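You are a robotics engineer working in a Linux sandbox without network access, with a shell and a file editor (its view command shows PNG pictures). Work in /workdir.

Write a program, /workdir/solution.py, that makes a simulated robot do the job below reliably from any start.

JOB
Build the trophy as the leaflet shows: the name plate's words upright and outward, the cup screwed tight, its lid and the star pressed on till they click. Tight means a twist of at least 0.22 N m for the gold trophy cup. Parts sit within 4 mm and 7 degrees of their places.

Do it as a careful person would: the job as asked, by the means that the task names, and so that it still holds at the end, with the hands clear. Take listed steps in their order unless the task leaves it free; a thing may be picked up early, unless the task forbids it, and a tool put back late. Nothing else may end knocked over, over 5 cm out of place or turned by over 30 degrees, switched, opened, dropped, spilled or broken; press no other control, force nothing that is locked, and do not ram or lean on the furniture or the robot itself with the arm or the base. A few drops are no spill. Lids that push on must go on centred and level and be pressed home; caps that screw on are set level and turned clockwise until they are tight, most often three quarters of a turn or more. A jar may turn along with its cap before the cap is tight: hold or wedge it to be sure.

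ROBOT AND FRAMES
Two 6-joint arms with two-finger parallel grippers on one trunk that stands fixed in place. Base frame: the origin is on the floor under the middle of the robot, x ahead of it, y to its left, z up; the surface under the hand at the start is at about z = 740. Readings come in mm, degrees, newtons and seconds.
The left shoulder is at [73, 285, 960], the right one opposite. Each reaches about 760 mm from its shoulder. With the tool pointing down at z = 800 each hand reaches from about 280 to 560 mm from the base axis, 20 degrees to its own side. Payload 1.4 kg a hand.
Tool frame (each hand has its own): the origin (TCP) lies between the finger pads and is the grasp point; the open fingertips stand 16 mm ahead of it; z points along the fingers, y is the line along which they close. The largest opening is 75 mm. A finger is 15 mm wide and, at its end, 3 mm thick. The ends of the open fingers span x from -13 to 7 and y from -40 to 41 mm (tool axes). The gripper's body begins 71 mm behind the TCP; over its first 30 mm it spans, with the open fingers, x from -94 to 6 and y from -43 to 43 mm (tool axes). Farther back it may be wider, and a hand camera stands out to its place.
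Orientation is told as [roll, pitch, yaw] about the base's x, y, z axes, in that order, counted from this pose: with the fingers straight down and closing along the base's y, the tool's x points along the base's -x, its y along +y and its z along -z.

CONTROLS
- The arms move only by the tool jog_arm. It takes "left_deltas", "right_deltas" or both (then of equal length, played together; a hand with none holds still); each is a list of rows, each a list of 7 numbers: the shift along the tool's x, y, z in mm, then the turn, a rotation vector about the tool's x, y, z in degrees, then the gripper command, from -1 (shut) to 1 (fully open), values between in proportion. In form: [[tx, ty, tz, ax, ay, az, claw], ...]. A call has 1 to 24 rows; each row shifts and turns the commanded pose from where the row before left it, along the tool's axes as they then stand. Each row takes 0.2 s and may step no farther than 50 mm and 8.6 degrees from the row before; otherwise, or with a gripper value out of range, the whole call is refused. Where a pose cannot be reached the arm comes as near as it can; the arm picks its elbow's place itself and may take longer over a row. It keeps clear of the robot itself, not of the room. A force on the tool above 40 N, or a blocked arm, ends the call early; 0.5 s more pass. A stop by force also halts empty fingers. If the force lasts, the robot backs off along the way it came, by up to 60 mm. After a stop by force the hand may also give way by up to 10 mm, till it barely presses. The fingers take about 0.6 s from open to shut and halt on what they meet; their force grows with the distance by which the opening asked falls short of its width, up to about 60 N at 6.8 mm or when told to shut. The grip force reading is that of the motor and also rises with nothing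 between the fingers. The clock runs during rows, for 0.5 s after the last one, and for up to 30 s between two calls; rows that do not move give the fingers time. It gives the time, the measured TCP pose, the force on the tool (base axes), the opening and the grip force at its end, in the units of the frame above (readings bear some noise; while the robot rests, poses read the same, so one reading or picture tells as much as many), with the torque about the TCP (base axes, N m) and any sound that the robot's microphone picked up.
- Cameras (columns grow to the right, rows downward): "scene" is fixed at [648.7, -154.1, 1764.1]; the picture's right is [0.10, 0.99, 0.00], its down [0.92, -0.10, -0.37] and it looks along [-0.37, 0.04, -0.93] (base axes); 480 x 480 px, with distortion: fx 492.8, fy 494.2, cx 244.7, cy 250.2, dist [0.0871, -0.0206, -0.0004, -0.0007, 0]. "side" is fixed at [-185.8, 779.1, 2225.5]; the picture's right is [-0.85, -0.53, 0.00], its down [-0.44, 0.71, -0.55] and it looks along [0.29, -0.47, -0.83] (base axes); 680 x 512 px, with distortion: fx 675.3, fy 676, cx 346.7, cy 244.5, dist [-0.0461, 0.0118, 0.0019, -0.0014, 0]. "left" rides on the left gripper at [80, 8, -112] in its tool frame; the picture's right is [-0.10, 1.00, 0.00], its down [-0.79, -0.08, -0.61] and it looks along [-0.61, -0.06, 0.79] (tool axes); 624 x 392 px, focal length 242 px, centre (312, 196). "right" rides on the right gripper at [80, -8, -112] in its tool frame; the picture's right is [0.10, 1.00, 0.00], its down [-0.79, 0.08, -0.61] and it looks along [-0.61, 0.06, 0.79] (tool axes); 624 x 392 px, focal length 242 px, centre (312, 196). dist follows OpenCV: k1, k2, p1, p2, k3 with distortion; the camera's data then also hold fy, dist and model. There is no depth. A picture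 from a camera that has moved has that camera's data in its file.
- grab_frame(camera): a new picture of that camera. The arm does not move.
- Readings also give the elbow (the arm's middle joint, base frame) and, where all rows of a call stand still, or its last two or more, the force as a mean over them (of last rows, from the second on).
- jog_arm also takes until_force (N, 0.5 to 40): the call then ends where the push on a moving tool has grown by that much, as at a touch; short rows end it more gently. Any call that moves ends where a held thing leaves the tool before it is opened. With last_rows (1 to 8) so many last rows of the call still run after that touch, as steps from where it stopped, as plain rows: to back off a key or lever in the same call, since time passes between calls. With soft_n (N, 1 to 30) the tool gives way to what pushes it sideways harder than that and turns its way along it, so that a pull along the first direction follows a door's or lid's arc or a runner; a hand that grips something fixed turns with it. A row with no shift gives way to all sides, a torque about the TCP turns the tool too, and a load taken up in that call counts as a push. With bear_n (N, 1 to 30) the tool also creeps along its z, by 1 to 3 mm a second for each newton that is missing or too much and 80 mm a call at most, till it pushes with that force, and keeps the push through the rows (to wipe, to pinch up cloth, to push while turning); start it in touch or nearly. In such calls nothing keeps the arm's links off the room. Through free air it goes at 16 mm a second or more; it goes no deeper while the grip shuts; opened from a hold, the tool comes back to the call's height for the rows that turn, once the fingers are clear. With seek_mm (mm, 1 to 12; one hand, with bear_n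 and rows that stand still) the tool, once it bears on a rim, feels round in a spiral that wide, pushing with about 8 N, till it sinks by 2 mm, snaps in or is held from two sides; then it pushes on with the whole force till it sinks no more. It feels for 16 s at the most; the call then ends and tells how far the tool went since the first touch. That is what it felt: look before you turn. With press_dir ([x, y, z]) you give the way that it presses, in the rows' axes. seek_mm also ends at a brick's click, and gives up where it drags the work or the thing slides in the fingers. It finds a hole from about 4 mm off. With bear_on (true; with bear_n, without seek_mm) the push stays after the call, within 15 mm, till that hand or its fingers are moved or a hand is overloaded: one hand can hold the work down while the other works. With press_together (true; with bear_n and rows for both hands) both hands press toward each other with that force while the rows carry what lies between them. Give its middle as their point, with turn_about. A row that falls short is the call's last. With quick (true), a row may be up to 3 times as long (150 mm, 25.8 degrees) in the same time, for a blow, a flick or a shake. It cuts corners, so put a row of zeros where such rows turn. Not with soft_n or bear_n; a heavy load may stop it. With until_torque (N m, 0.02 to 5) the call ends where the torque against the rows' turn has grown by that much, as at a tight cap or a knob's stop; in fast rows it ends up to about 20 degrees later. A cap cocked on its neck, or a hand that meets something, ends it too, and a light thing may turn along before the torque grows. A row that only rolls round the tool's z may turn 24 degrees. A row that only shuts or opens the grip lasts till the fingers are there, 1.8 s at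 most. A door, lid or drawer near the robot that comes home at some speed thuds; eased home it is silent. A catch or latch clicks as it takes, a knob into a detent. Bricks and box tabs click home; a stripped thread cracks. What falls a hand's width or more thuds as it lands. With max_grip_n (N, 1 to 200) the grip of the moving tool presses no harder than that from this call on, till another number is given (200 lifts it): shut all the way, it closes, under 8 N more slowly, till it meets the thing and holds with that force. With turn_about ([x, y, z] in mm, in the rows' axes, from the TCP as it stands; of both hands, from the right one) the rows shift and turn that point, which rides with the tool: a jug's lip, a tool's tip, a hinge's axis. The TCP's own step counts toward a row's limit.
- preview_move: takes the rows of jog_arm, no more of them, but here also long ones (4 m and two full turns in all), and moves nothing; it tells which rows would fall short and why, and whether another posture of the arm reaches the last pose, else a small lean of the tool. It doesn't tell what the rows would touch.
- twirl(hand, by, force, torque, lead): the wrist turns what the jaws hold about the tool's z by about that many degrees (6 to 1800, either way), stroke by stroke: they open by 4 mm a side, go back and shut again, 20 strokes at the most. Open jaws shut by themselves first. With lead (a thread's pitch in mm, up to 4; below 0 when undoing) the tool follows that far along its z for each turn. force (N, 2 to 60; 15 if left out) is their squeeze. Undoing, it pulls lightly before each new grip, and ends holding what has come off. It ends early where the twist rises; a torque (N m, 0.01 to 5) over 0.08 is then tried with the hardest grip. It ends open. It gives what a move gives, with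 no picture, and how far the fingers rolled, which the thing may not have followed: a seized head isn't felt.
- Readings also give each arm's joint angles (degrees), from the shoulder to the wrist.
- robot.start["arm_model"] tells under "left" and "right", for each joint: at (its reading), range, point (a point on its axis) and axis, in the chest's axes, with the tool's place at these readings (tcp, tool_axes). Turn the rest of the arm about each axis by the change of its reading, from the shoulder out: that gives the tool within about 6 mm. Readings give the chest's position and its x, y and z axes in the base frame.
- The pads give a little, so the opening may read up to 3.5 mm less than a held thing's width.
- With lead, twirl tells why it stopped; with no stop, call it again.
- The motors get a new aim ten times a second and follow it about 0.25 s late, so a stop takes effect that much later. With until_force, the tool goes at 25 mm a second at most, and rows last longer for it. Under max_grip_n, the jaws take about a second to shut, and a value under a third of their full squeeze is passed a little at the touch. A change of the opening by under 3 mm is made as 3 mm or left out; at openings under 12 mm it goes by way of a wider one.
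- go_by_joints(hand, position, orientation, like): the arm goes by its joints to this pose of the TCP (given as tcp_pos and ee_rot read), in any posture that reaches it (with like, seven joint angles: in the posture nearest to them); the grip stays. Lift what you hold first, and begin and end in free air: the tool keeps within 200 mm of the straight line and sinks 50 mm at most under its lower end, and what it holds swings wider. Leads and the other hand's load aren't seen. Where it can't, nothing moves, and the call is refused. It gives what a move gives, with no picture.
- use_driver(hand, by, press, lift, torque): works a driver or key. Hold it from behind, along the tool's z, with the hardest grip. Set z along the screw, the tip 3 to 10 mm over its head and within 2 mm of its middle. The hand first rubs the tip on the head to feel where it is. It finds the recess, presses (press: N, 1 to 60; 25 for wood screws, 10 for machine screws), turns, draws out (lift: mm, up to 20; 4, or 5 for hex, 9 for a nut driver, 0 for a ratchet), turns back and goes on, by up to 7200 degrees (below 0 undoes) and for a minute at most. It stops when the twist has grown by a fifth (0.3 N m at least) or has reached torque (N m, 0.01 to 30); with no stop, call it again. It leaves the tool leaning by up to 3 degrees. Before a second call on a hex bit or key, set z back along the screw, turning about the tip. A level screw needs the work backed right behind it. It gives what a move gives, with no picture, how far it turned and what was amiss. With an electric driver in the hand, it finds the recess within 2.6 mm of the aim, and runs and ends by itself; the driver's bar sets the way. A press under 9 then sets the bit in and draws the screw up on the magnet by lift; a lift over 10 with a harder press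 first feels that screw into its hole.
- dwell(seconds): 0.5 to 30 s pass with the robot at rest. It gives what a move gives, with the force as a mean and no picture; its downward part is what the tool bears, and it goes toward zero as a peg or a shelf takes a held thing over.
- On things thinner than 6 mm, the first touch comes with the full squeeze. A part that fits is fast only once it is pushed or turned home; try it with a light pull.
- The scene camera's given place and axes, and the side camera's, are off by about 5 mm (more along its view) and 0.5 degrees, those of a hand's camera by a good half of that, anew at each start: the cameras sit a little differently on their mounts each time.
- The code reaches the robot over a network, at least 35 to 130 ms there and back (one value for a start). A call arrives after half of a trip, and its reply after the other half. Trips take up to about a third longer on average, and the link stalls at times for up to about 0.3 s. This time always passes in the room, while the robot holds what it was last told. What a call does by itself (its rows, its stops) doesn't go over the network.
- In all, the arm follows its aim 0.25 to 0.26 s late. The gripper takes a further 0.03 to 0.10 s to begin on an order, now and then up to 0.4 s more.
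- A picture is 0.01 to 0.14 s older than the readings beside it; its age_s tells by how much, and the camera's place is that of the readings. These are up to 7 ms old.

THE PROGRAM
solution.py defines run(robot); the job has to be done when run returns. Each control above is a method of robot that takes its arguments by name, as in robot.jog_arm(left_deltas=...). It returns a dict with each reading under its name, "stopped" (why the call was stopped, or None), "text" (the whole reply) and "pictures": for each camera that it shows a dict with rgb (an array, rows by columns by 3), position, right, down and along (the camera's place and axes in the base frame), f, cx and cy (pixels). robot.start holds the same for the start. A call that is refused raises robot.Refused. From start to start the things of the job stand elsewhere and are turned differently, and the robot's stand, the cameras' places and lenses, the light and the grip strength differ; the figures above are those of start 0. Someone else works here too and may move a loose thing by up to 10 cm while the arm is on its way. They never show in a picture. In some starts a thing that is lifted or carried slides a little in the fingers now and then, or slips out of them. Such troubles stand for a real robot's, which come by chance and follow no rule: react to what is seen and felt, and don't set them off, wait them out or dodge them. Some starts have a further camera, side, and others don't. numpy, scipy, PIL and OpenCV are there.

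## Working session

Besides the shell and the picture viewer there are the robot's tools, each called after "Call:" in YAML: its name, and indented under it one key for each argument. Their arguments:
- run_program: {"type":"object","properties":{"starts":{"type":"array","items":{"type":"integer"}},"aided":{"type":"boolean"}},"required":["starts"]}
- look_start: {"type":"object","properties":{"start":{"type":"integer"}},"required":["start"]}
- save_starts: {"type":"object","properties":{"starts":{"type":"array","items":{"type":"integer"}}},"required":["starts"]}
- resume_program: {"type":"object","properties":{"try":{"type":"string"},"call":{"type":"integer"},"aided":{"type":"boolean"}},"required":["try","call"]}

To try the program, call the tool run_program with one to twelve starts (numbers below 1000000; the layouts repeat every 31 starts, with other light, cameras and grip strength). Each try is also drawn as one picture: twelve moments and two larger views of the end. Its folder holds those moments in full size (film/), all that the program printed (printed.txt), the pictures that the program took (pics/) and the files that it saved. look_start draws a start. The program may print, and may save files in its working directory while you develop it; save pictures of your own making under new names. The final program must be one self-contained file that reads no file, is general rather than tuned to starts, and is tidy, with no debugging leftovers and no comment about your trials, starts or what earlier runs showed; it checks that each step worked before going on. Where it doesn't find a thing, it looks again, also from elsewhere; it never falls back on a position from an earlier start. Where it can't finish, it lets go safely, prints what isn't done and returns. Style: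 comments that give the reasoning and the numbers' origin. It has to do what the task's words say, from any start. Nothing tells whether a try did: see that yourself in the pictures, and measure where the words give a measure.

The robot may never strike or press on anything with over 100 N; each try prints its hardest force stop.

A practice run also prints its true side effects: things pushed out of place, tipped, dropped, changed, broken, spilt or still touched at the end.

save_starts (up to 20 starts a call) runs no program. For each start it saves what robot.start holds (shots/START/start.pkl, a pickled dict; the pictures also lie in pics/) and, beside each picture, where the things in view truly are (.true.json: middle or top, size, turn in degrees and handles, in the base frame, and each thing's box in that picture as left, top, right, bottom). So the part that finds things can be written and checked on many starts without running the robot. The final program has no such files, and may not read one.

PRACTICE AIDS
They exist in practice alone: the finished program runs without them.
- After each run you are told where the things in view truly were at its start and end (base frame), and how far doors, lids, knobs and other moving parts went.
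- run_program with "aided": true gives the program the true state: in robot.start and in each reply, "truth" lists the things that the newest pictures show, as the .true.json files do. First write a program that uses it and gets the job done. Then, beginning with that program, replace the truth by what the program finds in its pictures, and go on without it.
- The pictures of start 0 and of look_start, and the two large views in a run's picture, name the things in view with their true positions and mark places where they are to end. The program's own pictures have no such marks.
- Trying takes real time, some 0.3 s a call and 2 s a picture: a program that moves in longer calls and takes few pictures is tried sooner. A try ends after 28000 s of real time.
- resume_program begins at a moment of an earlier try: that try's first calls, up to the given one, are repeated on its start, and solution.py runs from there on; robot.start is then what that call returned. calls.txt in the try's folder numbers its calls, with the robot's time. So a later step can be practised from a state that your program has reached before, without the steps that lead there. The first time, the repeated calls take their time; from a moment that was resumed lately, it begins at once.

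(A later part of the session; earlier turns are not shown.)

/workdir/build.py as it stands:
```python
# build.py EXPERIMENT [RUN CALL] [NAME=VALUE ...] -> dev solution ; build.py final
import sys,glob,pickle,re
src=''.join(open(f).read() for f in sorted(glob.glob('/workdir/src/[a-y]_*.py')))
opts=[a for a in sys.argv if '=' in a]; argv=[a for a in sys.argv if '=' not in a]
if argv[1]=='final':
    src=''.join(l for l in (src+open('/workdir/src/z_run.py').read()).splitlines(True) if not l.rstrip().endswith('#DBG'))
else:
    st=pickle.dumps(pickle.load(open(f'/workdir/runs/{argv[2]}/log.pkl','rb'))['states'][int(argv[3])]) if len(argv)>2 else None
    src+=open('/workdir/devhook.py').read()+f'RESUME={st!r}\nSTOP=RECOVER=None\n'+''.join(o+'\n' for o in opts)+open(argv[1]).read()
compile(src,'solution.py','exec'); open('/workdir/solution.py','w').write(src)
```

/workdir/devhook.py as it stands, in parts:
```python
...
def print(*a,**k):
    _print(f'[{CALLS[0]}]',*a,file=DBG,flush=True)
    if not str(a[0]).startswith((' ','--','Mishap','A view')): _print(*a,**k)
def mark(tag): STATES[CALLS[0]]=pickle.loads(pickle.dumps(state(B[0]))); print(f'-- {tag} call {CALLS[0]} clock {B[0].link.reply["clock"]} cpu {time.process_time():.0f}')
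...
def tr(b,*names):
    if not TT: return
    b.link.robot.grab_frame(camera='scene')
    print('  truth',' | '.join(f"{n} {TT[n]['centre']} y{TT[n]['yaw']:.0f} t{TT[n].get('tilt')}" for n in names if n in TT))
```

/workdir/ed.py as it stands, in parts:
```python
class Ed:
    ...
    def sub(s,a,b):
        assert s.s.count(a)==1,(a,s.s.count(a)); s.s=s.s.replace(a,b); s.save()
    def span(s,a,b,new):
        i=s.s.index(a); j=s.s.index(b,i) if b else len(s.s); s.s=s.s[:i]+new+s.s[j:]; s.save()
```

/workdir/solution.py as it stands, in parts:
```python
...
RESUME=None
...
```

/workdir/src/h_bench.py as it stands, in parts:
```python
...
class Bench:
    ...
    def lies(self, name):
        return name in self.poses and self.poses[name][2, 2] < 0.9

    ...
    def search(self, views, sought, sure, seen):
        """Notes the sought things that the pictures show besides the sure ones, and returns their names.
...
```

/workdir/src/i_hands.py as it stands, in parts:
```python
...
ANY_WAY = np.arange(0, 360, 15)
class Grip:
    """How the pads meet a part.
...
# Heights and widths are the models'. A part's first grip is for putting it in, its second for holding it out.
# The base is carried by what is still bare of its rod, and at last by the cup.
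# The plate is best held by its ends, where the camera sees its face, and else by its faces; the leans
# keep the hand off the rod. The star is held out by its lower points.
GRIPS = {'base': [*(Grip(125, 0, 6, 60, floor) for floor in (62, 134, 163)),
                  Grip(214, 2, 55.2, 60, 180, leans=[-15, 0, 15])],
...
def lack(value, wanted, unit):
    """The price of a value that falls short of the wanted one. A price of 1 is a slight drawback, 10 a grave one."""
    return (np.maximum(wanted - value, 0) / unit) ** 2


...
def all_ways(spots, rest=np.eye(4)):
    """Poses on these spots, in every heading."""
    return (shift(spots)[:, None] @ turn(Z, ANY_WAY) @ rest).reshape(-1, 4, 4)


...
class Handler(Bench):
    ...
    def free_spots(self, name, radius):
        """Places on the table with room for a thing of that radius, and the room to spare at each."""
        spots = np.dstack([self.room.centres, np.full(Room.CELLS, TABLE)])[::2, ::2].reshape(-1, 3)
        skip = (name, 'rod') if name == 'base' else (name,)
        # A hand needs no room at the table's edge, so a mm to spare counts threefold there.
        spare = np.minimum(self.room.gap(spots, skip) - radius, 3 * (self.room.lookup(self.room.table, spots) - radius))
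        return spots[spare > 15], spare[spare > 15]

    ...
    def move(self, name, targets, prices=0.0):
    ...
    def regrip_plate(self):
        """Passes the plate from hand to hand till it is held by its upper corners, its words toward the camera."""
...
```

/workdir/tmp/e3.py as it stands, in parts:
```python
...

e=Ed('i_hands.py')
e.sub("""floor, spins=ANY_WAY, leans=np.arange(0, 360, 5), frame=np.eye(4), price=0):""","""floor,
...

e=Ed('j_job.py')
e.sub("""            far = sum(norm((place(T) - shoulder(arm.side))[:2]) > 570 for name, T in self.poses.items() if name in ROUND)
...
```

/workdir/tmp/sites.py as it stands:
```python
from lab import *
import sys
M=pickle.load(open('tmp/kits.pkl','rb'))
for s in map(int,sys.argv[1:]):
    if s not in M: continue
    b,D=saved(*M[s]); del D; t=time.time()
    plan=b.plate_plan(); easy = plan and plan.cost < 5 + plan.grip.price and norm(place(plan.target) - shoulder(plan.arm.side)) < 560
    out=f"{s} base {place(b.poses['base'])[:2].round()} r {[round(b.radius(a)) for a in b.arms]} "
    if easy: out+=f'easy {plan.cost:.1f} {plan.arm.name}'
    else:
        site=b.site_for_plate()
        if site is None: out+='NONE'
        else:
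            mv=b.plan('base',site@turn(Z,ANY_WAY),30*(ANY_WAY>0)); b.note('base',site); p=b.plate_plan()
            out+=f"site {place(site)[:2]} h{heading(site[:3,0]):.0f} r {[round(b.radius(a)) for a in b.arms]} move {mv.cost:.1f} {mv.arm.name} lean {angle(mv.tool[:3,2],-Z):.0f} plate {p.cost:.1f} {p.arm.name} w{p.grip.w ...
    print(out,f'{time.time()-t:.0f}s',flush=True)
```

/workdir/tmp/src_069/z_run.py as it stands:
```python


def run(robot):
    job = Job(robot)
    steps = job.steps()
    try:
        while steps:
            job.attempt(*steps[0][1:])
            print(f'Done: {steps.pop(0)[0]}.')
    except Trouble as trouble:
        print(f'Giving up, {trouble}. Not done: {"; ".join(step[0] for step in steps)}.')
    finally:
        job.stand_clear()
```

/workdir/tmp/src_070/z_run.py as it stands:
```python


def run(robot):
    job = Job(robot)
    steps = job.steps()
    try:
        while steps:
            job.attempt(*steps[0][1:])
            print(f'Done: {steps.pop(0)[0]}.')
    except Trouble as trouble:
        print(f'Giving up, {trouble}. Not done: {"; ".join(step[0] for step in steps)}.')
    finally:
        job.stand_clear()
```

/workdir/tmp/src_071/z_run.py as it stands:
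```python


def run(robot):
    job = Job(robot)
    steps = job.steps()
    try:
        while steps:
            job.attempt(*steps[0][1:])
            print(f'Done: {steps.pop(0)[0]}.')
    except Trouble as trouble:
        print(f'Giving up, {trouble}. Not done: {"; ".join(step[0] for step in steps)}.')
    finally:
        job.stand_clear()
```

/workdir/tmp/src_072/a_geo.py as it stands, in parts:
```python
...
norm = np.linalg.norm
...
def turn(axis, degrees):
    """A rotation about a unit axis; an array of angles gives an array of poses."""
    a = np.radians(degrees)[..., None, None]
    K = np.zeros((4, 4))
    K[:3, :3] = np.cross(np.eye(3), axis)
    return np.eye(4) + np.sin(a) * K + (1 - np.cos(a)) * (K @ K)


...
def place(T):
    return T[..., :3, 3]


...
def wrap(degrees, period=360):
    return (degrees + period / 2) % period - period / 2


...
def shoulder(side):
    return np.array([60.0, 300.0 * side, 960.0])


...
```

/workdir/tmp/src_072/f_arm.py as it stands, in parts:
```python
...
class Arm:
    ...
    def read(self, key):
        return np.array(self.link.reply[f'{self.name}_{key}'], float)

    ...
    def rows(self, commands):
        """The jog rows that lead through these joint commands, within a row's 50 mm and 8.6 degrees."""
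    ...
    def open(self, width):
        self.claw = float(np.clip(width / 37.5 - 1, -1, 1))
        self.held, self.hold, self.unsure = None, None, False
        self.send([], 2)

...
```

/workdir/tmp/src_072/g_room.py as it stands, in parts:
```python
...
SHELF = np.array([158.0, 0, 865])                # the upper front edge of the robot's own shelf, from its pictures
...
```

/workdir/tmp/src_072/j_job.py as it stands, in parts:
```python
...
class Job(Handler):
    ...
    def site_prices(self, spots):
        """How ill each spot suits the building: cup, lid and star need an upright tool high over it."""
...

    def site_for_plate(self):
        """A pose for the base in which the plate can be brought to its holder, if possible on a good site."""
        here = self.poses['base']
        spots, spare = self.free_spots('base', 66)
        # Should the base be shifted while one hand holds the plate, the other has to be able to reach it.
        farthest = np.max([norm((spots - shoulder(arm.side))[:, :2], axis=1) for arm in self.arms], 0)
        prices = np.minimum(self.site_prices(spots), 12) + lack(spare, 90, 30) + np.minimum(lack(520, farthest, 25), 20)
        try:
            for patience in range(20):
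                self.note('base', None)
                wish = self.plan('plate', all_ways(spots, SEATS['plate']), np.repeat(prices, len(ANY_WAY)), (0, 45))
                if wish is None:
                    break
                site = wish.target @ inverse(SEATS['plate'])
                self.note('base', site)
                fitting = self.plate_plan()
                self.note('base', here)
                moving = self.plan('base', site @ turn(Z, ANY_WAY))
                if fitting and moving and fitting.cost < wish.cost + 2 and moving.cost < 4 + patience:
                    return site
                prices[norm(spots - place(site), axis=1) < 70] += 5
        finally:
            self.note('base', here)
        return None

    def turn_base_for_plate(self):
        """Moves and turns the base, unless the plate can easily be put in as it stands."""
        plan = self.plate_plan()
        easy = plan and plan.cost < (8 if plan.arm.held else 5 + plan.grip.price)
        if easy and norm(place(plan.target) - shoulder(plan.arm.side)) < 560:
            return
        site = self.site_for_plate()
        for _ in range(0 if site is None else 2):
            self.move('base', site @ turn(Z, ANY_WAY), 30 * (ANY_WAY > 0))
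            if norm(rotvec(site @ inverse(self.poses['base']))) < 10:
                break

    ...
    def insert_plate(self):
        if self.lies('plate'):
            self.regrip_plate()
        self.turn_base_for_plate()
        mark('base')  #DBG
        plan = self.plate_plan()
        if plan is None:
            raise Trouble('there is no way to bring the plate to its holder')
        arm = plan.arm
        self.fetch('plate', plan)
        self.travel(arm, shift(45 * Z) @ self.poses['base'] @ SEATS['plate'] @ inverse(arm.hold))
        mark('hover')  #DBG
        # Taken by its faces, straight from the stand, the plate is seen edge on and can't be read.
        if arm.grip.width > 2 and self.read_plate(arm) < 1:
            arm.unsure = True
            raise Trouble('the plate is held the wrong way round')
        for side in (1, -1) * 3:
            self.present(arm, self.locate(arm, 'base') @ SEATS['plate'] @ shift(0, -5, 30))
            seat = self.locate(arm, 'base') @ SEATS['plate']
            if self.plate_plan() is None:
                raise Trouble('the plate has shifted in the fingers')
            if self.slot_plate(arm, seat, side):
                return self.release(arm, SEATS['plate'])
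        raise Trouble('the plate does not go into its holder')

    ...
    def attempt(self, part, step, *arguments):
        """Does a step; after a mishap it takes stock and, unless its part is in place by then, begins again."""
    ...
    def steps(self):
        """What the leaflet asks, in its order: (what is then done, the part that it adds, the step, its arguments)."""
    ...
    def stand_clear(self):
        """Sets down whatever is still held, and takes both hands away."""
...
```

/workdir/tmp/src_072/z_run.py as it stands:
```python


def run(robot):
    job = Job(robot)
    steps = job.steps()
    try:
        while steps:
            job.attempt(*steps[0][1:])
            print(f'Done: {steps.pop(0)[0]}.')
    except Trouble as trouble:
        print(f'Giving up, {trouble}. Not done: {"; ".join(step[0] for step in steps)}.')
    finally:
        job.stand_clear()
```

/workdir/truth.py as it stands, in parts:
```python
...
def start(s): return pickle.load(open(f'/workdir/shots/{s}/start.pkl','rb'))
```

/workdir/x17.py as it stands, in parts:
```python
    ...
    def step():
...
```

```bash
cd /workdir && cat > tmp/e1.py <<'E'
from ed import Ed
e=Ed('i_hands.py')
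e.sub("""# The base is carried by what is still bare of its rod, and at last by the cup.
""","""# The base is carried by what is still bare of its rod, and at last by the cup; leaning by more than
# 40 degrees, the wrist can't lift it.
""")
e.sub("""[*(Grip(125, 0, 6, 60, floor) for floor in (62, 134, 163)),""","""[*(Grip(125, 0, 6, 60, floor, leans=np.arange(-40, 41, 5)) for floor in (62, 134, 163)),""")
e=Ed('j_job.py')
e.span("    def site_for_plate(self):","        try:\n            for patience",'''    def plate_sites(self):
        """Free spots for the base while the plate is put in, and their prices."""
        spots, spare = self.free_spots('base', 66)
        # Should the base have to be moved while one hand holds the plate, the other has to be able to reach it.
        farthest = np.max([norm((spots - shoulder(arm.side))[:, :2], axis=1) for arm in self.arms], 0)
        prices = np.minimum(self.site_prices(spots), 12) + lack(spare, 90, 30) + np.minimum(lack(520, farthest, 25), 20)
        # The leaning hand is 124 mm wide, and has to stay clear of the robot's shelf.
        return spots, prices + lack(spots[:, 0], SHELF[0] + 124, 25)

    def site_for_plate(self):
        """A pose for the base in which the plate can be brought to its holder, if possible on a good site."""
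        here, (spots, prices) = self.poses['base'], self.plate_sites()
''')
e.sub("""        for _ in range(0 if site is None else 2):
            self.move('base', site @ turn(Z, ANY_WAY), 30 * (ANY_WAY > 0))
""","""        # A leaning tool can't turn it at will: it is then set on the site as it comes, and turned there bit by bit.
        for moves in range(0 if site is None else 4):
            self.move('base', site @ turn(Z, ANY_WAY), 30 * (ANY_WAY > 0) + moves * abs(wrap(ANY_WAY)) / 10)
""")
e.sub("""        if self.lies('plate'):
            self.regrip_plate()
        self.turn_base""","""        if self.lies('plate'):
            # Either hand may end up with the plate, and the other can't lift the base from much beyond 580 mm.
            if max(map(self.radius, self.arms)) > 580:
                spots, prices = self.plate_sites()
                self.move('base', all_ways(spots), np.repeat(prices, len(ANY_WAY)))
            self.regrip_plate()
        self.turn_base""")
E
python tmp/e1.py && python tmp/sites.py $(seq 0 30) > tmp/sites_1.txt 2>&1; diff tmp/sites_0.txt tmp/sites_1.txt
```

```text
2c2
< 1 base [ 230. -148.] r [479, 228] site [ 240. -120.] h180 r [457, 255] move 1.0 right lean 5 plate 3.6 left w62 0s
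---
> 1 base [ 230. -148.] r [479, 228] site [ 260. -120.] h180 r [465, 269] move 1.1 right lean 5 plate 3.7 left w62 0s
5c5
< 4 base [ 275. -118.] r [470, 282] site [ 240. -140.] h180 r [475, 241] move 0.8 right lean 0 plate 3.9 left w62 0s
---
> 4 base [ 275. -118.] r [470, 282] site [ 280. -120.] h-165 r [474, 284] move 0.6 right lean 0 plate 3.6 left w62 0s
8c8
< 7 base [500. -74.] r [578, 494] site [ 240. -120.] h180 r [457, 255] move 0.8 right lean 15 plate 6.3 left w62 0s
---
> 7 base [500. -74.] r [578, 494] site [ 280. -180.] h-165 r [528, 251] move 0.5 right lean 15 plate 5.3 left w62 0s
13c13
< 12 base [529. -81.] r [605, 518] site [ 260. -120.] h180 r [465, 269] move 3.7 right lean 20 plate 4.3 left w62 0s
---
> 12 base [529. -81.] r [605, 518] site [ 280. -140.] h-165 r [492, 272] move 4.0 right lean 20 plate 3.8 left w62 0s
15c15
< 14 base [ 441. -118.] r [566, 422] site [260. 200.] h0 r [224, 539] move 4.8 right lean 20 plate 4.3 right w62 0s
---
> 14 base [ 441. -118.] r [566, 422] site [ 360. -160.] h-150 r [549, 331] move 0.1 right lean 5 plate 4.1 left w62 0s
```

```bash
cd /workdir && cat > x18.py <<'E'
def experiment(b):
    rng=np.random.default_rng(int(abs(b.link.robot.start['left_tcp_pos'][0])*10)+SEED)
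    due={str(n):int(rng.integers(*ROWS)) for n in rng.choice(PARTS,COUNT,replace=False)}; print('  due',due)
    call=b.link.call
    def tricky(control,**kw):
        if control=='jog_arm':
            key=next(k for k in kw if k.endswith('deltas')); arm=next(a for a in b.arms if key.startswith(a.name)); rows=kw[key]
            if arm.held in due and arm.other.held!=arm.held and rows[0][6]==-1:
                due[arm.held]-=len(rows)
                if due[arm.held]<0:
                    k=min(max(len(rows)+due.pop(arm.held),0),20); c=arm.claw=min((arm.opening+14)/37.5-1,1)
                    kw[key]=rows[:k]+[r[:6]+[c] for r in rows[k:k+2]]+[[0]*6+[c]]*2
                    r=call(control,**kw); print('  DROP',arm.held,'at',place(arm.pose),'base',place(b.poses.get('base',np.eye(4))))
                    r['stopped']='dropped on purpose'; return r
        return call(control,**kw)
    b.link.call=tricky
    done={'kit found':bool(RESUME),'cup screwed tight':'cup' in b.built and b.built['cup'][2,3]<161}
    try:
        for what,*step in b.steps():
            if done.get(what) or step[0] in b.built: continue
            b.attempt(*step); mark(what)
        print('ALL DONE')
    finally:
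        b.stand_clear(); tr(b,'base','plate','cup','lid','star')
E
python build.py x18.py SEED=0 "ROWS=(5,80)" COUNT=3 "PARTS=list(SEATS)"
```

```text
(no output)
```

Call:
run_program:
  starts: [1,4,5,6,7,10,12,14,16,19,22,28]
  aided: true

```text
start 1: the program ran to its end; ended at 1656 s after 878 calls; force stops 0; side effects: none; picture: runs/076_start1/film.png
truly, at the start (base frame, mm): trophy base middle [224.0, -150.0, 824.0], turned 44.0 degrees; silver name plate middle [503.0, 53.0, 763.0], turned -122.0 degrees; white marble drum middle [286.0, 10.0, 749.0], turned 126.0 degrees; gold column dish middle [229.0, -316.0, 746.0], turned -61.0 degrees; blue column middle [481.0, -102.0, 775.0], turned 111.0 degrees; silver column top middle [361.0, -159.0, 748.0], turned -65.0 degrees; gold cup stem middle [290.0, 170.0, 754.0], turned 14.0 degrees; gold trophy cup middle [366.0, -302.0, 769.0], turned 15.0 degrees; gold cup lid middle [474.0, -217.0, 755.0], turned -163.0 degrees; red star middle [491.0, 161.0, 746.0], turned 47.0 degrees; parts stand middle [490.0, 31.0, 747.0], turned -122.0 degrees; leaflet middle [675.0, -186.0, 873.0], turned -89.0 degrees
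truly, at the end (base frame, mm): trophy base middle [246.0, -129.0, 824.0], turned 158.0 degrees; silver name plate middle [261.0, -88.0, 764.0], turned 158.0 degrees; white marble drum middle [245.0, -131.0, 779.0], turned 99.0 degrees; gold column dish middle [245.0, -131.0, 794.0], turned -74.0 degrees; blue column middle [246.0, -131.0, 827.0], turned 99.0 degrees; silver column top middle [246.0, -131.0, 863.0], turned -80.0 degrees; gold cup stem middle [246.0, -131.0, 885.0], turned -42.0 degrees; gold trophy cup middle [245.0, -131.0, 928.0], turned 176.0 degrees; gold cup lid middle [245.0, -131.0, 966.0], turned -136.0 degrees; red star middle [245.0, -131.0, 998.0], turned -20.0 degrees
ALL DONE

start 4: the program ran to its end; ended at 1355 s after 776 calls; force stops 0; side effects: none; picture: runs/076_start4/film.png
truly, at the start (base frame, mm): trophy base middle [280.0, -112.0, 824.0], turned -68.0 degrees; silver name plate middle [452.0, 154.0, 763.0], turned -88.0 degrees; white marble drum middle [384.0, 172.0, 749.0], turned 93.0 degrees; gold column dish middle [462.0, -328.0, 746.0], turned -117.0 degrees; blue column middle [265.0, 433.0, 775.0], turned 2.0 degrees; silver column top middle [451.0, -88.0, 748.0], turned 149.0 degrees; gold cup stem middle [216.0, 178.0, 754.0], turned -50.0 degrees; gold trophy cup middle [401.0, -167.0, 769.0], turned -88.0 degrees; gold cup lid middle [330.0, 5.0, 755.0], turned 27.0 degrees; red star middle [468.0, 3.0, 746.0], turned 60.0 degrees; parts stand middle [454.0, 129.0, 747.0], turned -88.0 degrees; leaflet middle [646.0, -21.0, 873.0], turned -88.0 degrees
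truly, at the end (base frame, mm): trophy base middle [284.0, -113.0, 824.0], turned 128.0 degrees; silver name plate middle [318.0, -86.0, 764.0], turned 128.0 degrees; white marble drum middle [282.0, -114.0, 779.0], turned 48.0 degrees; gold column dish middle [282.0, -114.0, 794.0], turned -135.0 degrees; blue column middle [282.0, -115.0, 827.0], turned 174.0 degrees; silver column top middle [281.0, -114.0, 864.0], turned 96.0 degrees; gold cup stem middle [282.0, -114.0, 886.0], turned -131.0 degrees; gold trophy cup middle [282.0, -114.0, 929.0], turned -159.0 degrees; gold cup lid middle [282.0, -114.0, 967.0], turned 35.0 degrees; red star middle [282.0, -114.0, 999.0], turned -53.0 degrees; parts stand middle [454.0, 129.0, 747.0], turned -88.0 degrees
ALL DONE

start 5: the program ran to its end; ended at 1988 s after 1056 calls; force stops 0; side effects: tr star on the floor; picture: runs/076_start5/film.png
truly, at the start (base frame, mm): trophy base middle [628.0, 55.0, 824.0], turned -88.0 degrees; silver name plate middle [617.0, 242.0, 763.0], turned -104.0 degrees; white marble drum middle [428.0, 23.0, 749.0], turned -159.0 degrees; gold column dish middle [461.0, -132.0, 746.0], turned -54.0 degrees; blue column middle [517.0, 318.0, 775.0], turned 146.0 degrees; silver column top middle [568.0, -102.0, 748.0], turned -6.0 degrees; gold cup stem middle [425.0, 262.0, 754.0], turned -11.0 degrees; gold trophy cup middle [467.0, 145.0, 769.0], turned -30.0 degrees; gold cup lid middle [554.0, -313.0, 755.0], turned -35.0 degrees; red star middle [381.0, 121.0, 746.0], turned -58.0 degrees; parts stand middle [612.0, 217.0, 747.0], turned -104.0 degrees
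truly, at the end (base frame, mm): trophy base middle [366.0, -164.0, 824.0], turned 121.0 degrees; silver name plate middle [404.0, -141.0, 764.0], turned 121.0 degrees; white marble drum middle [364.0, -166.0, 779.0], turned 97.0 degrees; gold column dish middle [365.0, -165.0, 794.0], turned -164.0 degrees; blue column middle [365.0, -166.0, 827.0], turned -19.0 degrees; silver column top middle [364.0, -166.0, 864.0], turned -87.0 degrees; gold cup stem middle [364.0, -166.0, 885.0], turned -167.0 degrees; gold trophy cup middle [364.0, -165.0, 928.0], turned -83.0 degrees; gold cup lid middle [364.0, -165.0, 966.0], turned -17.0 degrees; red star middle [374.0, 26.0, 6.0], turned 146.0 degrees
experiment>attempt Trouble('too many mishaps')

start 6: the program ran to its end; ended at 1612 s after 892 calls; force stops 0; side effects: none; picture: runs/076_start6/film.png
truly, at the start (base frame, mm): trophy base middle [512.0, -230.0, 824.0], turned 1.0 degrees; silver name plate middle [549.0, -47.0, 763.0], turned -66.0 degrees; white marble drum middle [460.0, 166.0, 749.0], turned -95.0 degrees; gold column dish middle [481.0, -345.0, 746.0], turned 18.0 degrees; blue column middle [331.0, -42.0, 775.0], turned -104.0 degrees; silver column top middle [445.0, -465.0, 748.0], turned -33.0 degrees; gold cup stem middle [354.0, 62.0, 754.0], turned 65.0 degrees; gold trophy cup middle [456.0, -56.0, 769.0], turned -102.0 degrees; gold cup lid middle [378.0, -211.0, 755.0], turned -113.0 degrees; red star middle [447.0, 56.0, 746.0], turned 156.0 degrees; parts stand middle [559.0, -70.0, 747.0], turned -66.0 degrees
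truly, at the end (base frame, mm): trophy base middle [297.0, 148.0, 824.0], turned -118.0 degrees; silver name plate middle [258.0, 167.0, 764.0], turned -118.0 degrees; white marble drum middle [300.0, 147.0, 779.0], turned 163.0 degrees; gold column dish middle [300.0, 146.0, 794.0], turned -49.0 degrees; blue column middle [301.0, 146.0, 827.0], turned 178.0 degrees; silver column top middle [300.0, 146.0, 864.0], turned -21.0 degrees; gold cup stem middle [300.0, 146.0, 885.0], turned -52.0 degrees; gold trophy cup middle [300.0, 146.0, 928.0], turned -63.0 degrees; gold cup lid middle [300.0, 146.0, 967.0], turned -51.0 degrees; red star middle [300.0, 146.0, 998.0], turned -119.0 degrees
ALL DONE

start 7: the program ran to its end; ended at 1133 s after 667 calls; force stops 0; side effects: none; picture: runs/076_start7/film.png
truly, at the start (base frame, mm): trophy base middle [500.0, -76.0, 824.0], turned -135.0 degrees; silver name plate middle [705.0, 24.0, 763.0], turned -120.0 degrees; white marble drum middle [520.0, 194.0, 749.0], turned -67.0 degrees; gold column dish middle [486.0, -213.0, 746.0], turned 164.0 degrees; blue column middle [610.0, -115.0, 775.0], turned -48.0 degrees; silver column top middle [354.0, -416.0, 748.0], turned -174.0 degrees; gold cup stem middle [430.0, -153.0, 754.0], turned 48.0 degrees; gold trophy cup middle [554.0, 47.0, 769.0], turned -149.0 degrees; gold cup lid middle [344.0, 4.0, 755.0], turned 115.0 degrees; red star middle [375.0, -92.0, 746.0], turned -45.0 degrees
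truly, at the end (base frame, mm): trophy base middle [280.0, -177.0, 824.0], turned 146.0 degrees; silver name plate middle [304.0, -140.0, 764.0], turned 146.0 degrees; white marble drum middle [278.0, -179.0, 779.0], turned -130.0 degrees; gold column dish middle [278.0, -179.0, 794.0], turned 128.0 degrees; blue column middle [278.0, -181.0, 827.0], turned -92.0 degrees; silver column top middle [278.0, -180.0, 863.0], turned 169.0 degrees; gold cup stem middle [278.0, -179.0, 885.0], turned 6.0 degrees; gold trophy cup middle [278.0, -179.0, 928.0], turned -57.0 degrees; gold cup lid middle [278.0, -179.0, 966.0], turned 97.0 degrees; red star middle [278.0, -179.0, 998.0], turned -33.0 degrees; ribbon spool middle [382.0, -693.0, 754.0], turned -128.0 degrees
ALL DONE

start 10: the program ran to its end; ended at 1731 s after 992 calls; force stops 0; side effects: none; picture: runs/076_start10/film.png
truly, at the start (base frame, mm): trophy base middle [545.0, -64.0, 824.0], turned -177.0 degrees; silver name plate middle [635.0, 188.0, 763.0], turned -92.0 degrees; white marble drum middle [395.0, 49.0, 749.0], turned 31.0 degrees; gold column dish middle [401.0, -56.0, 746.0], turned 87.0 degrees; blue column middle [438.0, 237.0, 775.0], turned 73.0 degrees; silver column top middle [525.0, -343.0, 748.0], turned 171.0 degrees; gold cup stem middle [499.0, 141.0, 754.0], turned 50.0 degrees; gold trophy cup middle [550.0, 66.0, 769.0], turned 164.0 degrees; gold cup lid middle [511.0, -221.0, 755.0], turned -90.0 degrees; red star middle [584.0, 316.0, 746.0], turned 112.0 degrees; parts stand middle [635.0, 163.0, 747.0], turned -92.0 degrees
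truly, at the end (base frame, mm): trophy base middle [398.0, -309.0, 824.0], turned 88.0 degrees; silver name plate middle [442.0, -310.0, 764.0], turned 88.0 degrees; white marble drum middle [395.0, -310.0, 779.0], turned -106.0 degrees; gold column dish middle [396.0, -309.0, 794.0], turned -34.0 degrees; blue column middle [396.0, -308.0, 827.0], turned 143.0 degrees; silver column top middle [395.0, -309.0, 863.0], turned 56.0 degrees; gold cup stem middle [395.0, -309.0, 885.0], turned -80.0 degrees; gold trophy cup middle [395.0, -309.0, 928.0], turned 156.0 degrees; gold cup lid middle [395.0, -309.0, 966.0], turned -91.0 degrees; red star middle [395.0, -309.0, 998.0], turned -93.0 degrees
ALL DONE

start 12: the program ran to its end; ended at 1299 s after 744 calls; force stops 0; side effects: none; picture: runs/076_start12/film.png
truly, at the start (base frame, mm): trophy base middle [529.0, -82.0, 824.0], turned 22.0 degrees; silver name plate middle [574.0, 159.0, 763.0], turned -75.0 degrees; white marble drum middle [326.0, 222.0, 749.0], turned -86.0 degrees; gold column dish middle [443.0, 43.0, 746.0], turned -104.0 degrees; blue column middle [536.0, 362.0, 775.0], turned 158.0 degrees; silver column top middle [401.0, -125.0, 748.0], turned -68.0 degrees; gold cup stem middle [329.0, -21.0, 754.0], turned 33.0 degrees; gold trophy cup middle [471.0, -226.0, 769.0], turned 165.0 degrees; gold cup lid middle [286.0, -260.0, 755.0], turned 143.0 degrees; red star middle [381.0, 326.0, 746.0], turned 140.0 degrees; parts stand middle [581.0, 135.0, 747.0], turned -75.0 degrees; leaflet middle [741.0, -61.0, 873.0], turned -91.0 degrees
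truly, at the end (base frame, mm): trophy base middle [277.0, -134.0, 824.0], turned 156.0 degrees; silver name plate middle [294.0, -94.0, 764.0], turned 157.0 degrees; white marble drum middle [276.0, -137.0, 779.0], turned -153.0 degrees; gold column dish middle [276.0, -136.0, 794.0], turned -141.0 degrees; blue column middle [276.0, -136.0, 827.0], turned 49.0 degrees; silver column top middle [275.0, -136.0, 863.0], turned -101.0 degrees; gold cup stem middle [276.0, -137.0, 885.0], turned 60.0 degrees; gold trophy cup middle [276.0, -137.0, 928.0], turned -58.0 degrees; gold cup lid middle [276.0, -137.0, 966.0], turned 133.0 degrees; red star middle [276.0, -137.0, 998.0], turned -24.0 degrees
ALL DONE

start 14: the program ran to its end; ended at 1205 s after 711 calls; force stops 0; side effects: none; picture: runs/076_start14/film.png
truly, at the start (base frame, mm): trophy base middle [456.0, -114.0, 824.0], turned 177.0 degrees; silver name plate middle [467.0, 117.0, 763.0], turned -78.0 degrees; white marble drum middle [421.0, 256.0, 749.0], turned -167.0 degrees; gold column dish middle [259.0, -124.0, 746.0], turned -162.0 degrees; blue column middle [551.0, 202.0, 775.0], turned 79.0 degrees; silver column top middle [268.0, 60.0, 748.0], turned 138.0 degrees; gold cup stem middle [388.0, -2.0, 754.0], turned 80.0 degrees; gold trophy cup middle [421.0, -275.0, 769.0], turned 95.0 degrees; gold cup lid middle [290.0, -35.0, 755.0], turned 165.0 degrees; red star middle [350.0, 105.0, 746.0], turned -3.0 degrees; parts stand middle [472.0, 92.0, 747.0], turned -78.0 degrees; leaflet middle [739.0, 44.0, 873.0], turned -93.0 degrees
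truly, at the end (base frame, mm): trophy base middle [378.0, -156.0, 824.0], turned 114.0 degrees; silver name plate middle [417.0, -138.0, 764.0], turned 114.0 degrees; white marble drum middle [375.0, -158.0, 779.0], turned 82.0 degrees; gold column dish middle [376.0, -157.0, 794.0], turned 54.0 degrees; blue column middle [376.0, -157.0, 827.0], turned -52.0 degrees; silver column top middle [376.0, -157.0, 864.0], turned 4.0 degrees; gold cup stem middle [376.0, -158.0, 885.0], turned -44.0 degrees; gold trophy cup middle [375.0, -157.0, 928.0], turned -180.0 degrees; gold cup lid middle [375.0, -157.0, 967.0], turned 135.0 degrees; red star middle [375.0, -157.0, 998.0], turned -65.0 degrees
ALL DONE

start 16: the program ran to its end; ended at 1394 s after 738 calls; force stops 0; side effects: tr cup on the floor; tr star on the floor; picture: runs/076_start16/film.png
truly, at the start (base frame, mm): trophy base middle [575.0, 62.0, 824.0], turned 148.0 degrees; silver name plate middle [407.0, 200.0, 763.0], turned -46.0 degrees; white marble drum middle [521.0, -100.0, 749.0], turned 31.0 degrees; gold column dish middle [586.0, -242.0, 746.0], turned -36.0 degrees; blue column middle [327.0, -6.0, 775.0], turned 137.0 degrees; silver column top middle [706.0, -102.0, 748.0], turned -116.0 degrees; gold cup stem middle [430.0, -69.0, 754.0], turned 152.0 degrees; gold trophy cup middle [450.0, -191.0, 769.0], turned 48.0 degrees; gold cup lid middle [484.0, -5.0, 755.0], turned -157.0 degrees; red star middle [275.0, 55.0, 746.0], turned -30.0 degrees; parts stand middle [424.0, 182.0, 747.0], turned -46.0 degrees
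truly, at the end (base frame, mm): trophy base middle [277.0, 174.0, 824.0], turned -16.0 degrees; silver name plate middle [266.0, 131.0, 764.0], turned -16.0 degrees; white marble drum middle [278.0, 176.0, 779.0], turned 41.0 degrees; gold column dish middle [278.0, 177.0, 794.0], turned 8.0 degrees; blue column middle [278.0, 176.0, 827.0], turned 151.0 degrees; silver column top middle [277.0, 176.0, 864.0], turned -74.0 degrees; gold cup stem middle [278.0, 177.0, 886.0], turned 165.0 degrees; gold trophy cup middle [-63.0, -775.0, 29.0], turned 176.0 degrees; gold cup lid middle [484.0, -5.0, 755.0], turned -157.0 degrees; stock carton middle [382.0, 622.0, 785.0], turned -52.0 degrees; parts stand middle [421.0, 182.0, 747.0], turned -46.0 degrees
experiment>attempt Trouble('too many mishaps')

start 19: the program ran to its end; ended at 1006 s after 497 calls; force stops 0; side effects: tr column on the floor; picture: runs/076_start19/film.png
truly, at the start (base frame, mm): trophy base middle [495.0, -37.0, 824.0], turned -39.0 degrees; silver name plate middle [570.0, 187.0, 763.0], turned -112.0 degrees; white marble drum middle [435.0, 226.0, 749.0], turned -83.0 degrees; gold column dish middle [309.0, -208.0, 746.0], turned -158.0 degrees; blue column middle [372.0, 302.0, 775.0], turned 83.0 degrees; silver column top middle [320.0, -96.0, 748.0], turned -124.0 degrees; gold cup stem middle [275.0, 34.0, 754.0], turned 49.0 degrees; gold trophy cup middle [618.0, -105.0, 769.0], turned 59.0 degrees; gold cup lid middle [485.0, -309.0, 755.0], turned -164.0 degrees; red star middle [464.0, 343.0, 746.0], turned -39.0 degrees; parts stand middle [561.0, 164.0, 747.0], turned -112.0 degrees
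truly, at the end (base frame, mm): trophy base middle [312.0, 174.0, 824.0], turned -150.0 degrees; silver name plate middle [289.0, 212.0, 764.0], turned -150.0 degrees; white marble drum middle [313.0, 172.0, 779.0], turned -100.0 degrees; gold column dish middle [313.0, 172.0, 794.0], turned -130.0 degrees; blue column middle [-126.0, 571.0, 20.0], turned 57.0 degrees; silver column top middle [320.0, -96.0, 748.0], turned -124.0 degrees; gold cup stem middle [275.0, 34.0, 754.0], turned 49.0 degrees; gold trophy cup middle [618.0, -105.0, 769.0], turned 59.0 degrees; gold cup lid middle [485.0, -309.0, 755.0], turned -164.0 degrees; red star middle [464.0, 343.0, 746.0], turned -39.0 degrees
experiment>attempt Trouble('too many mishaps')

start 22: the program ran to its end; ended at 1461 s after 846 calls; force stops 0; side effects: none; picture: runs/076_start22/film.png
truly, at the start (base frame, mm): trophy base middle [458.0, 76.0, 824.0], turned 112.0 degrees; silver name plate middle [676.0, -111.0, 763.0], turned -173.0 degrees; white marble drum middle [410.0, -73.0, 749.0], turned 65.0 degrees; gold column dish middle [275.0, -71.0, 746.0], turned -26.0 degrees; blue column middle [507.0, -245.0, 775.0], turned -147.0 degrees; silver column top middle [384.0, -412.0, 748.0], turned 143.0 degrees; gold cup stem middle [621.0, 100.0, 754.0], turned 3.0 degrees; gold trophy cup middle [251.0, -291.0, 769.0], turned 34.0 degrees; gold cup lid middle [348.0, -243.0, 755.0], turned -144.0 degrees; red star middle [555.0, -30.0, 746.0], turned -126.0 degrees; leaflet middle [635.0, -409.0, 873.0], turned -136.0 degrees; parts stand middle [651.0, -115.0, 747.0], turned -173.0 degrees
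truly, at the end (base frame, mm): trophy base middle [260.0, -476.0, 824.0], turned -151.0 degrees; silver name plate middle [239.0, -437.0, 764.0], turned -151.0 degrees; white marble drum middle [262.0, -478.0, 779.0], turned -35.0 degrees; gold column dish middle [262.0, -478.0, 794.0], turned -137.0 degrees; blue column middle [261.0, -478.0, 827.0], turned 147.0 degrees; silver column top middle [262.0, -478.0, 863.0], turned 91.0 degrees; gold cup stem middle [262.0, -478.0, 885.0], turned 166.0 degrees; gold trophy cup middle [262.0, -478.0, 928.0], turned 50.0 degrees; gold cup lid middle [262.0, -478.0, 966.0], turned 169.0 degrees; red star middle [262.0, -478.0, 998.0], turned -150.0 degrees; leaflet middle [635.0, -409.0, 873.0], turned -136.0 degrees
ALL DONE

start 28: the program ran to its end; ended at 1045 s after 526 calls; force stops 0; side effects: tr dish on the floor; picture: runs/076_start28/film.png
truly, at the start (base frame, mm): trophy base middle [315.0, -37.0, 824.0], turned 121.0 degrees; silver name plate middle [422.0, 302.0, 763.0], turned -94.0 degrees; white marble drum middle [324.0, 248.0, 749.0], turned -131.0 degrees; gold column dish middle [438.0, -2.0, 746.0], turned 20.0 degrees; blue column middle [517.0, -40.0, 775.0], turned -9.0 degrees; silver column top middle [281.0, -193.0, 748.0], turned -50.0 degrees; gold cup stem middle [229.0, 289.0, 754.0], turned -172.0 degrees; gold trophy cup middle [516.0, -236.0, 769.0], turned 80.0 degrees; gold cup lid middle [326.0, -282.0, 755.0], turned 169.0 degrees; red star middle [388.0, -157.0, 746.0], turned -100.0 degrees; parts stand middle [420.0, 277.0, 747.0], turned -94.0 degrees
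truly, at the end (base frame, mm): trophy base middle [273.0, 86.0, 824.0], turned -165.0 degrees; silver name plate middle [261.0, 128.0, 764.0], turned -165.0 degrees; white marble drum middle [273.0, 83.0, 779.0], turned -162.0 degrees; gold column dish middle [-1506.0, 1242.0, 6.0], turned 48.0 degrees; blue column middle [517.0, -40.0, 775.0], turned -9.0 degrees; silver column top middle [281.0, -193.0, 748.0], turned -50.0 degrees; gold cup stem middle [229.0, 289.0, 754.0], turned -172.0 degrees; gold trophy cup middle [516.0, -236.0, 769.0], turned 80.0 degrees; gold cup lid middle [326.0, -282.0, 755.0], turned 169.0 degrees; red star middle [388.0, -157.0, 746.0], turned -100.0 degrees; parts stand middle [421.0, 277.0, 747.0], turned -94.0 degrees
experiment>attempt Trouble('too many mishaps')
```

```bash
cd /workdir; for d in $(ls -d runs/076_start* | sort -t t -k3 -n); do echo "== $d"; python - $d <<'E'
import sys,re
L=open(sys.argv[1]+'/dbg.txt').read().split('\n'); last=None; n=0
for i,l in enumerate(L):
    if 'DROP' in l:
        last=l.split()[2]; print(l[:110],end='')
        t=next((x for x in L[i:] if 'truth base' in x),'')
        m=re.search(last+r' (\[[^|]*)',t); print('  ->',m and m.group(1))
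    elif 'Mishap' in l and 'on purpose' not in l:
        n+=1
        if n<7: print('     ',l[:130])
E
done
```

```text
== runs/076_start1
[182]   DROP dish at [ 282.67 -281.6   832.05] base [ 255.94 -122.18  740.  ]  -> [263.0, -295.0, 746.0] y-63 t0 
[571]   DROP lid at [ 246.9  -131.59  992.81] base [ 252.8  -130.17  740.  ]  -> [243.0, -130.0, 970.0] y-139 t9 
[659]   DROP star at [409.31   4.79 904.58] base [ 249.63 -132.13  740.  ]  -> [447.0, 32.0, 750.0] y128 t81 
      [710] Mishap: the fingers did not close on the star as they should.
      [776] Mishap: the right arm stopped: stopped in row 3 (right hand): the arm was blocked (forearm on something outside); the comman
== runs/076_start4
[126]   DROP drum at [ 279.03 -120.7   958.95] base [ 278.83 -120.27  740.  ]  -> [347.0, -14.0, 765.0] y72 t40 
[339]   DROP stem at [ 275.87 -121.78  939.83] base [ 279.05 -118.2   740.  ]  -> [277.0, -116.0, 922.0] y101 t14 
[685]   DROP star at [452.28   0.5  775.01] base [ 273.56 -121.    740.  ]  -> [470.0, 2.0, 746.0] y63 t95 
== runs/076_start5
[137]   DROP drum at [ 346.99 -168.01  910.02] base [ 348.   -167.45  740.  ]  -> [356.0, -165.0, 779.0] y-175 t0 
      [198] Mishap: the left arm stopped: stopped in row 9 (left hand): the held thing left the tool; the commanded pose is now the meas
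[309]   DROP stem at [326.64  17.59 806.22] base [ 348.84 -167.79  740.  ]  -> [345.0, 37.0, 754.0] y-50 t0 
      [391] Mishap: the right arm stopped: stopped in row 7 (right hand): the held thing left the tool; the commanded pose is now the me
[736]   DROP star at [ 359.81 -160.   1049.81] base [ 355.79 -167.93  740.  ]  -> [372.0, 26.0, 10.0] y150 t92 
      [782] Mishap: not to be found: star.
      [826] Mishap: not to be found: star.
      [870] Mishap: not to be found: star.
      [915] Mishap: not to be found: star.
== runs/076_start6
      [58] Mishap: the base is not where it was.
[220]   DROP dish at [456.98 175.78 791.1 ] base [291.45 174.34 740.  ]  -> [460.0, 171.0, 746.0] y59 t0 
[338]   DROP top at [293.62 -16.03 830.68] base [292.81 173.9  740.  ]  -> [296.0, -34.0, 748.0] y44 t0 
[438]   DROP cup at [287.57 176.23 992.36] base [292.64 174.75 740.  ]  -> [438.0, -386.0, 764.0] y-112 t66 
      [486] Mishap: the cup is not where it was.
== runs/076_start7
[133]   DROP drum at [ 336.31 -577.81  759.47] base [ 279.24 -179.33  740.  ]  -> [331.0, -572.0, 749.0] y-156 t0 
[310]   DROP stem at [ 277.25 -177.67  940.96] base [ 279.42 -175.31  740.  ]  -> [279.0, -177.0, 886.0] y67 t0 
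[334]   DROP cup at [ 435.35 -419.21  820.75] base [ 279.23 -176.37  740.  ]  -> [437.0, -419.0, 769.0] y166 t0 
== runs/076_start10
[94]   DROP plate at [ 363.33 -114.99  825.82] base [ 391.65 -164.79  740.  ]  -> [351.0, -104.0, 741.0] y-160 t90 
[377]   DROP column at [ 422.78 -172.12  917.67] base [ 399.81 -297.46  740.  ]  -> [498.0, -101.0, 760.0] y118 t90 
[553]   DROP stem at [ 395.21 -285.32  964.48] base [ 399.64 -296.62  740.  ]  -> [489.0, -93.0, 753.0] y-75 t99 
== runs/076_start12
[185]   DROP dish at [ 276.64 -136.36  913.72] base [ 276.56 -135.2   740.  ]  -> [278.0, -133.0, 794.0] y-99 t0 
[219]   DROP column at [255.59  82.67 803.62] base [ 276.77 -135.84  740.  ]  -> [263.0, 82.0, 775.0] y123 t0 
      [317] Mishap: the right arm stopped: stopped in row 11 (right hand): the held thing left the tool; the commanded pose is now the m
[442]   DROP cup at [ 273.76 -138.03  963.44] base [ 277.26 -134.23  740.  ]  -> [278.0, -134.0, 933.0] y-164 t0 
== runs/076_start14
[198]   DROP dish at [ 355.31 -161.47  906.04] base [ 358.12 -160.21  740.  ]  -> [375.0, -157.0, 794.0] y153 t0 
[351]   DROP stem at [ 355.7  -161.49  907.96] base [ 359.1  -160.15  740.  ]  -> [375.0, -157.0, 886.0] y65 t0 
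== runs/076_start16
[367]   DROP stem at [271.92 184.19 943.94] base [277.34 181.28 740.  ]  -> [278.0, 176.0, 886.0] y164 t0 
[419]   DROP cup at [272.02 182.64 976.2 ] base [277.07 180.96 740.  ]  -> [-75.0, -795.0, 61.0] y173 t143 
      [466] Mishap: not to be found: cup, star.
      [510] Mishap: not to be found: cup, star.
      [554] Mishap: not to be found: cup, star.
      [598] Mishap: not to be found: cup, star.
      [642] Mishap: not to be found: cup, star.
      [686] Mishap: not to be found: cup, star.
== runs/076_start19
[164]   DROP dish at [313.51 171.48 938.29] base [317.4 170.7 740. ]  -> [313.0, 172.0, 794.0] y-130 t0 
[187]   DROP column at [314.04 185.08 997.99] base [317.35 169.58 740.  ]  -> [-126.0, 572.0, 20.0] y56 t90 
      [231] Mishap: not to be found: column.
      [274] Mishap: not to be found: column.
      [317] Mishap: not to be found: column.
      [360] Mishap: not to be found: column.
      [403] Mishap: not to be found: column.
      [446] Mishap: not to be found: column.
== runs/076_start22
[91]   DROP plate at [501.51  75.08 961.93] base [440.8   78.93 740.  ]  -> [513.0, 129.0, 741.0] y-74 t90 
[235]   DROP drum at [ 433.62 -136.73  825.27] base [ 260.99 -478.    740.  ]  -> [426.0, -114.0, 749.0] y57 t0 
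[746]   DROP star at [375.53   5.74 776.23] base [ 263.2  -480.42  740.  ]  -> [364.0, 18.0, 746.0] y-136 t95 
== runs/076_start28
[171]   DROP dish at [277.02  83.52 924.61] base [278.56  81.89 740.  ]  -> [-960.0, 872.0, 28.0] y142 t97 
      [225] Mishap: not to be found: dish.
      [274] Mishap: not to be found: dish.
      [323] Mishap: not to be found: dish.
      [372] Mishap: not to be found: dish.
      [421] Mishap: not to be found: dish.
      [470] Mishap: not to be found: dish.
```

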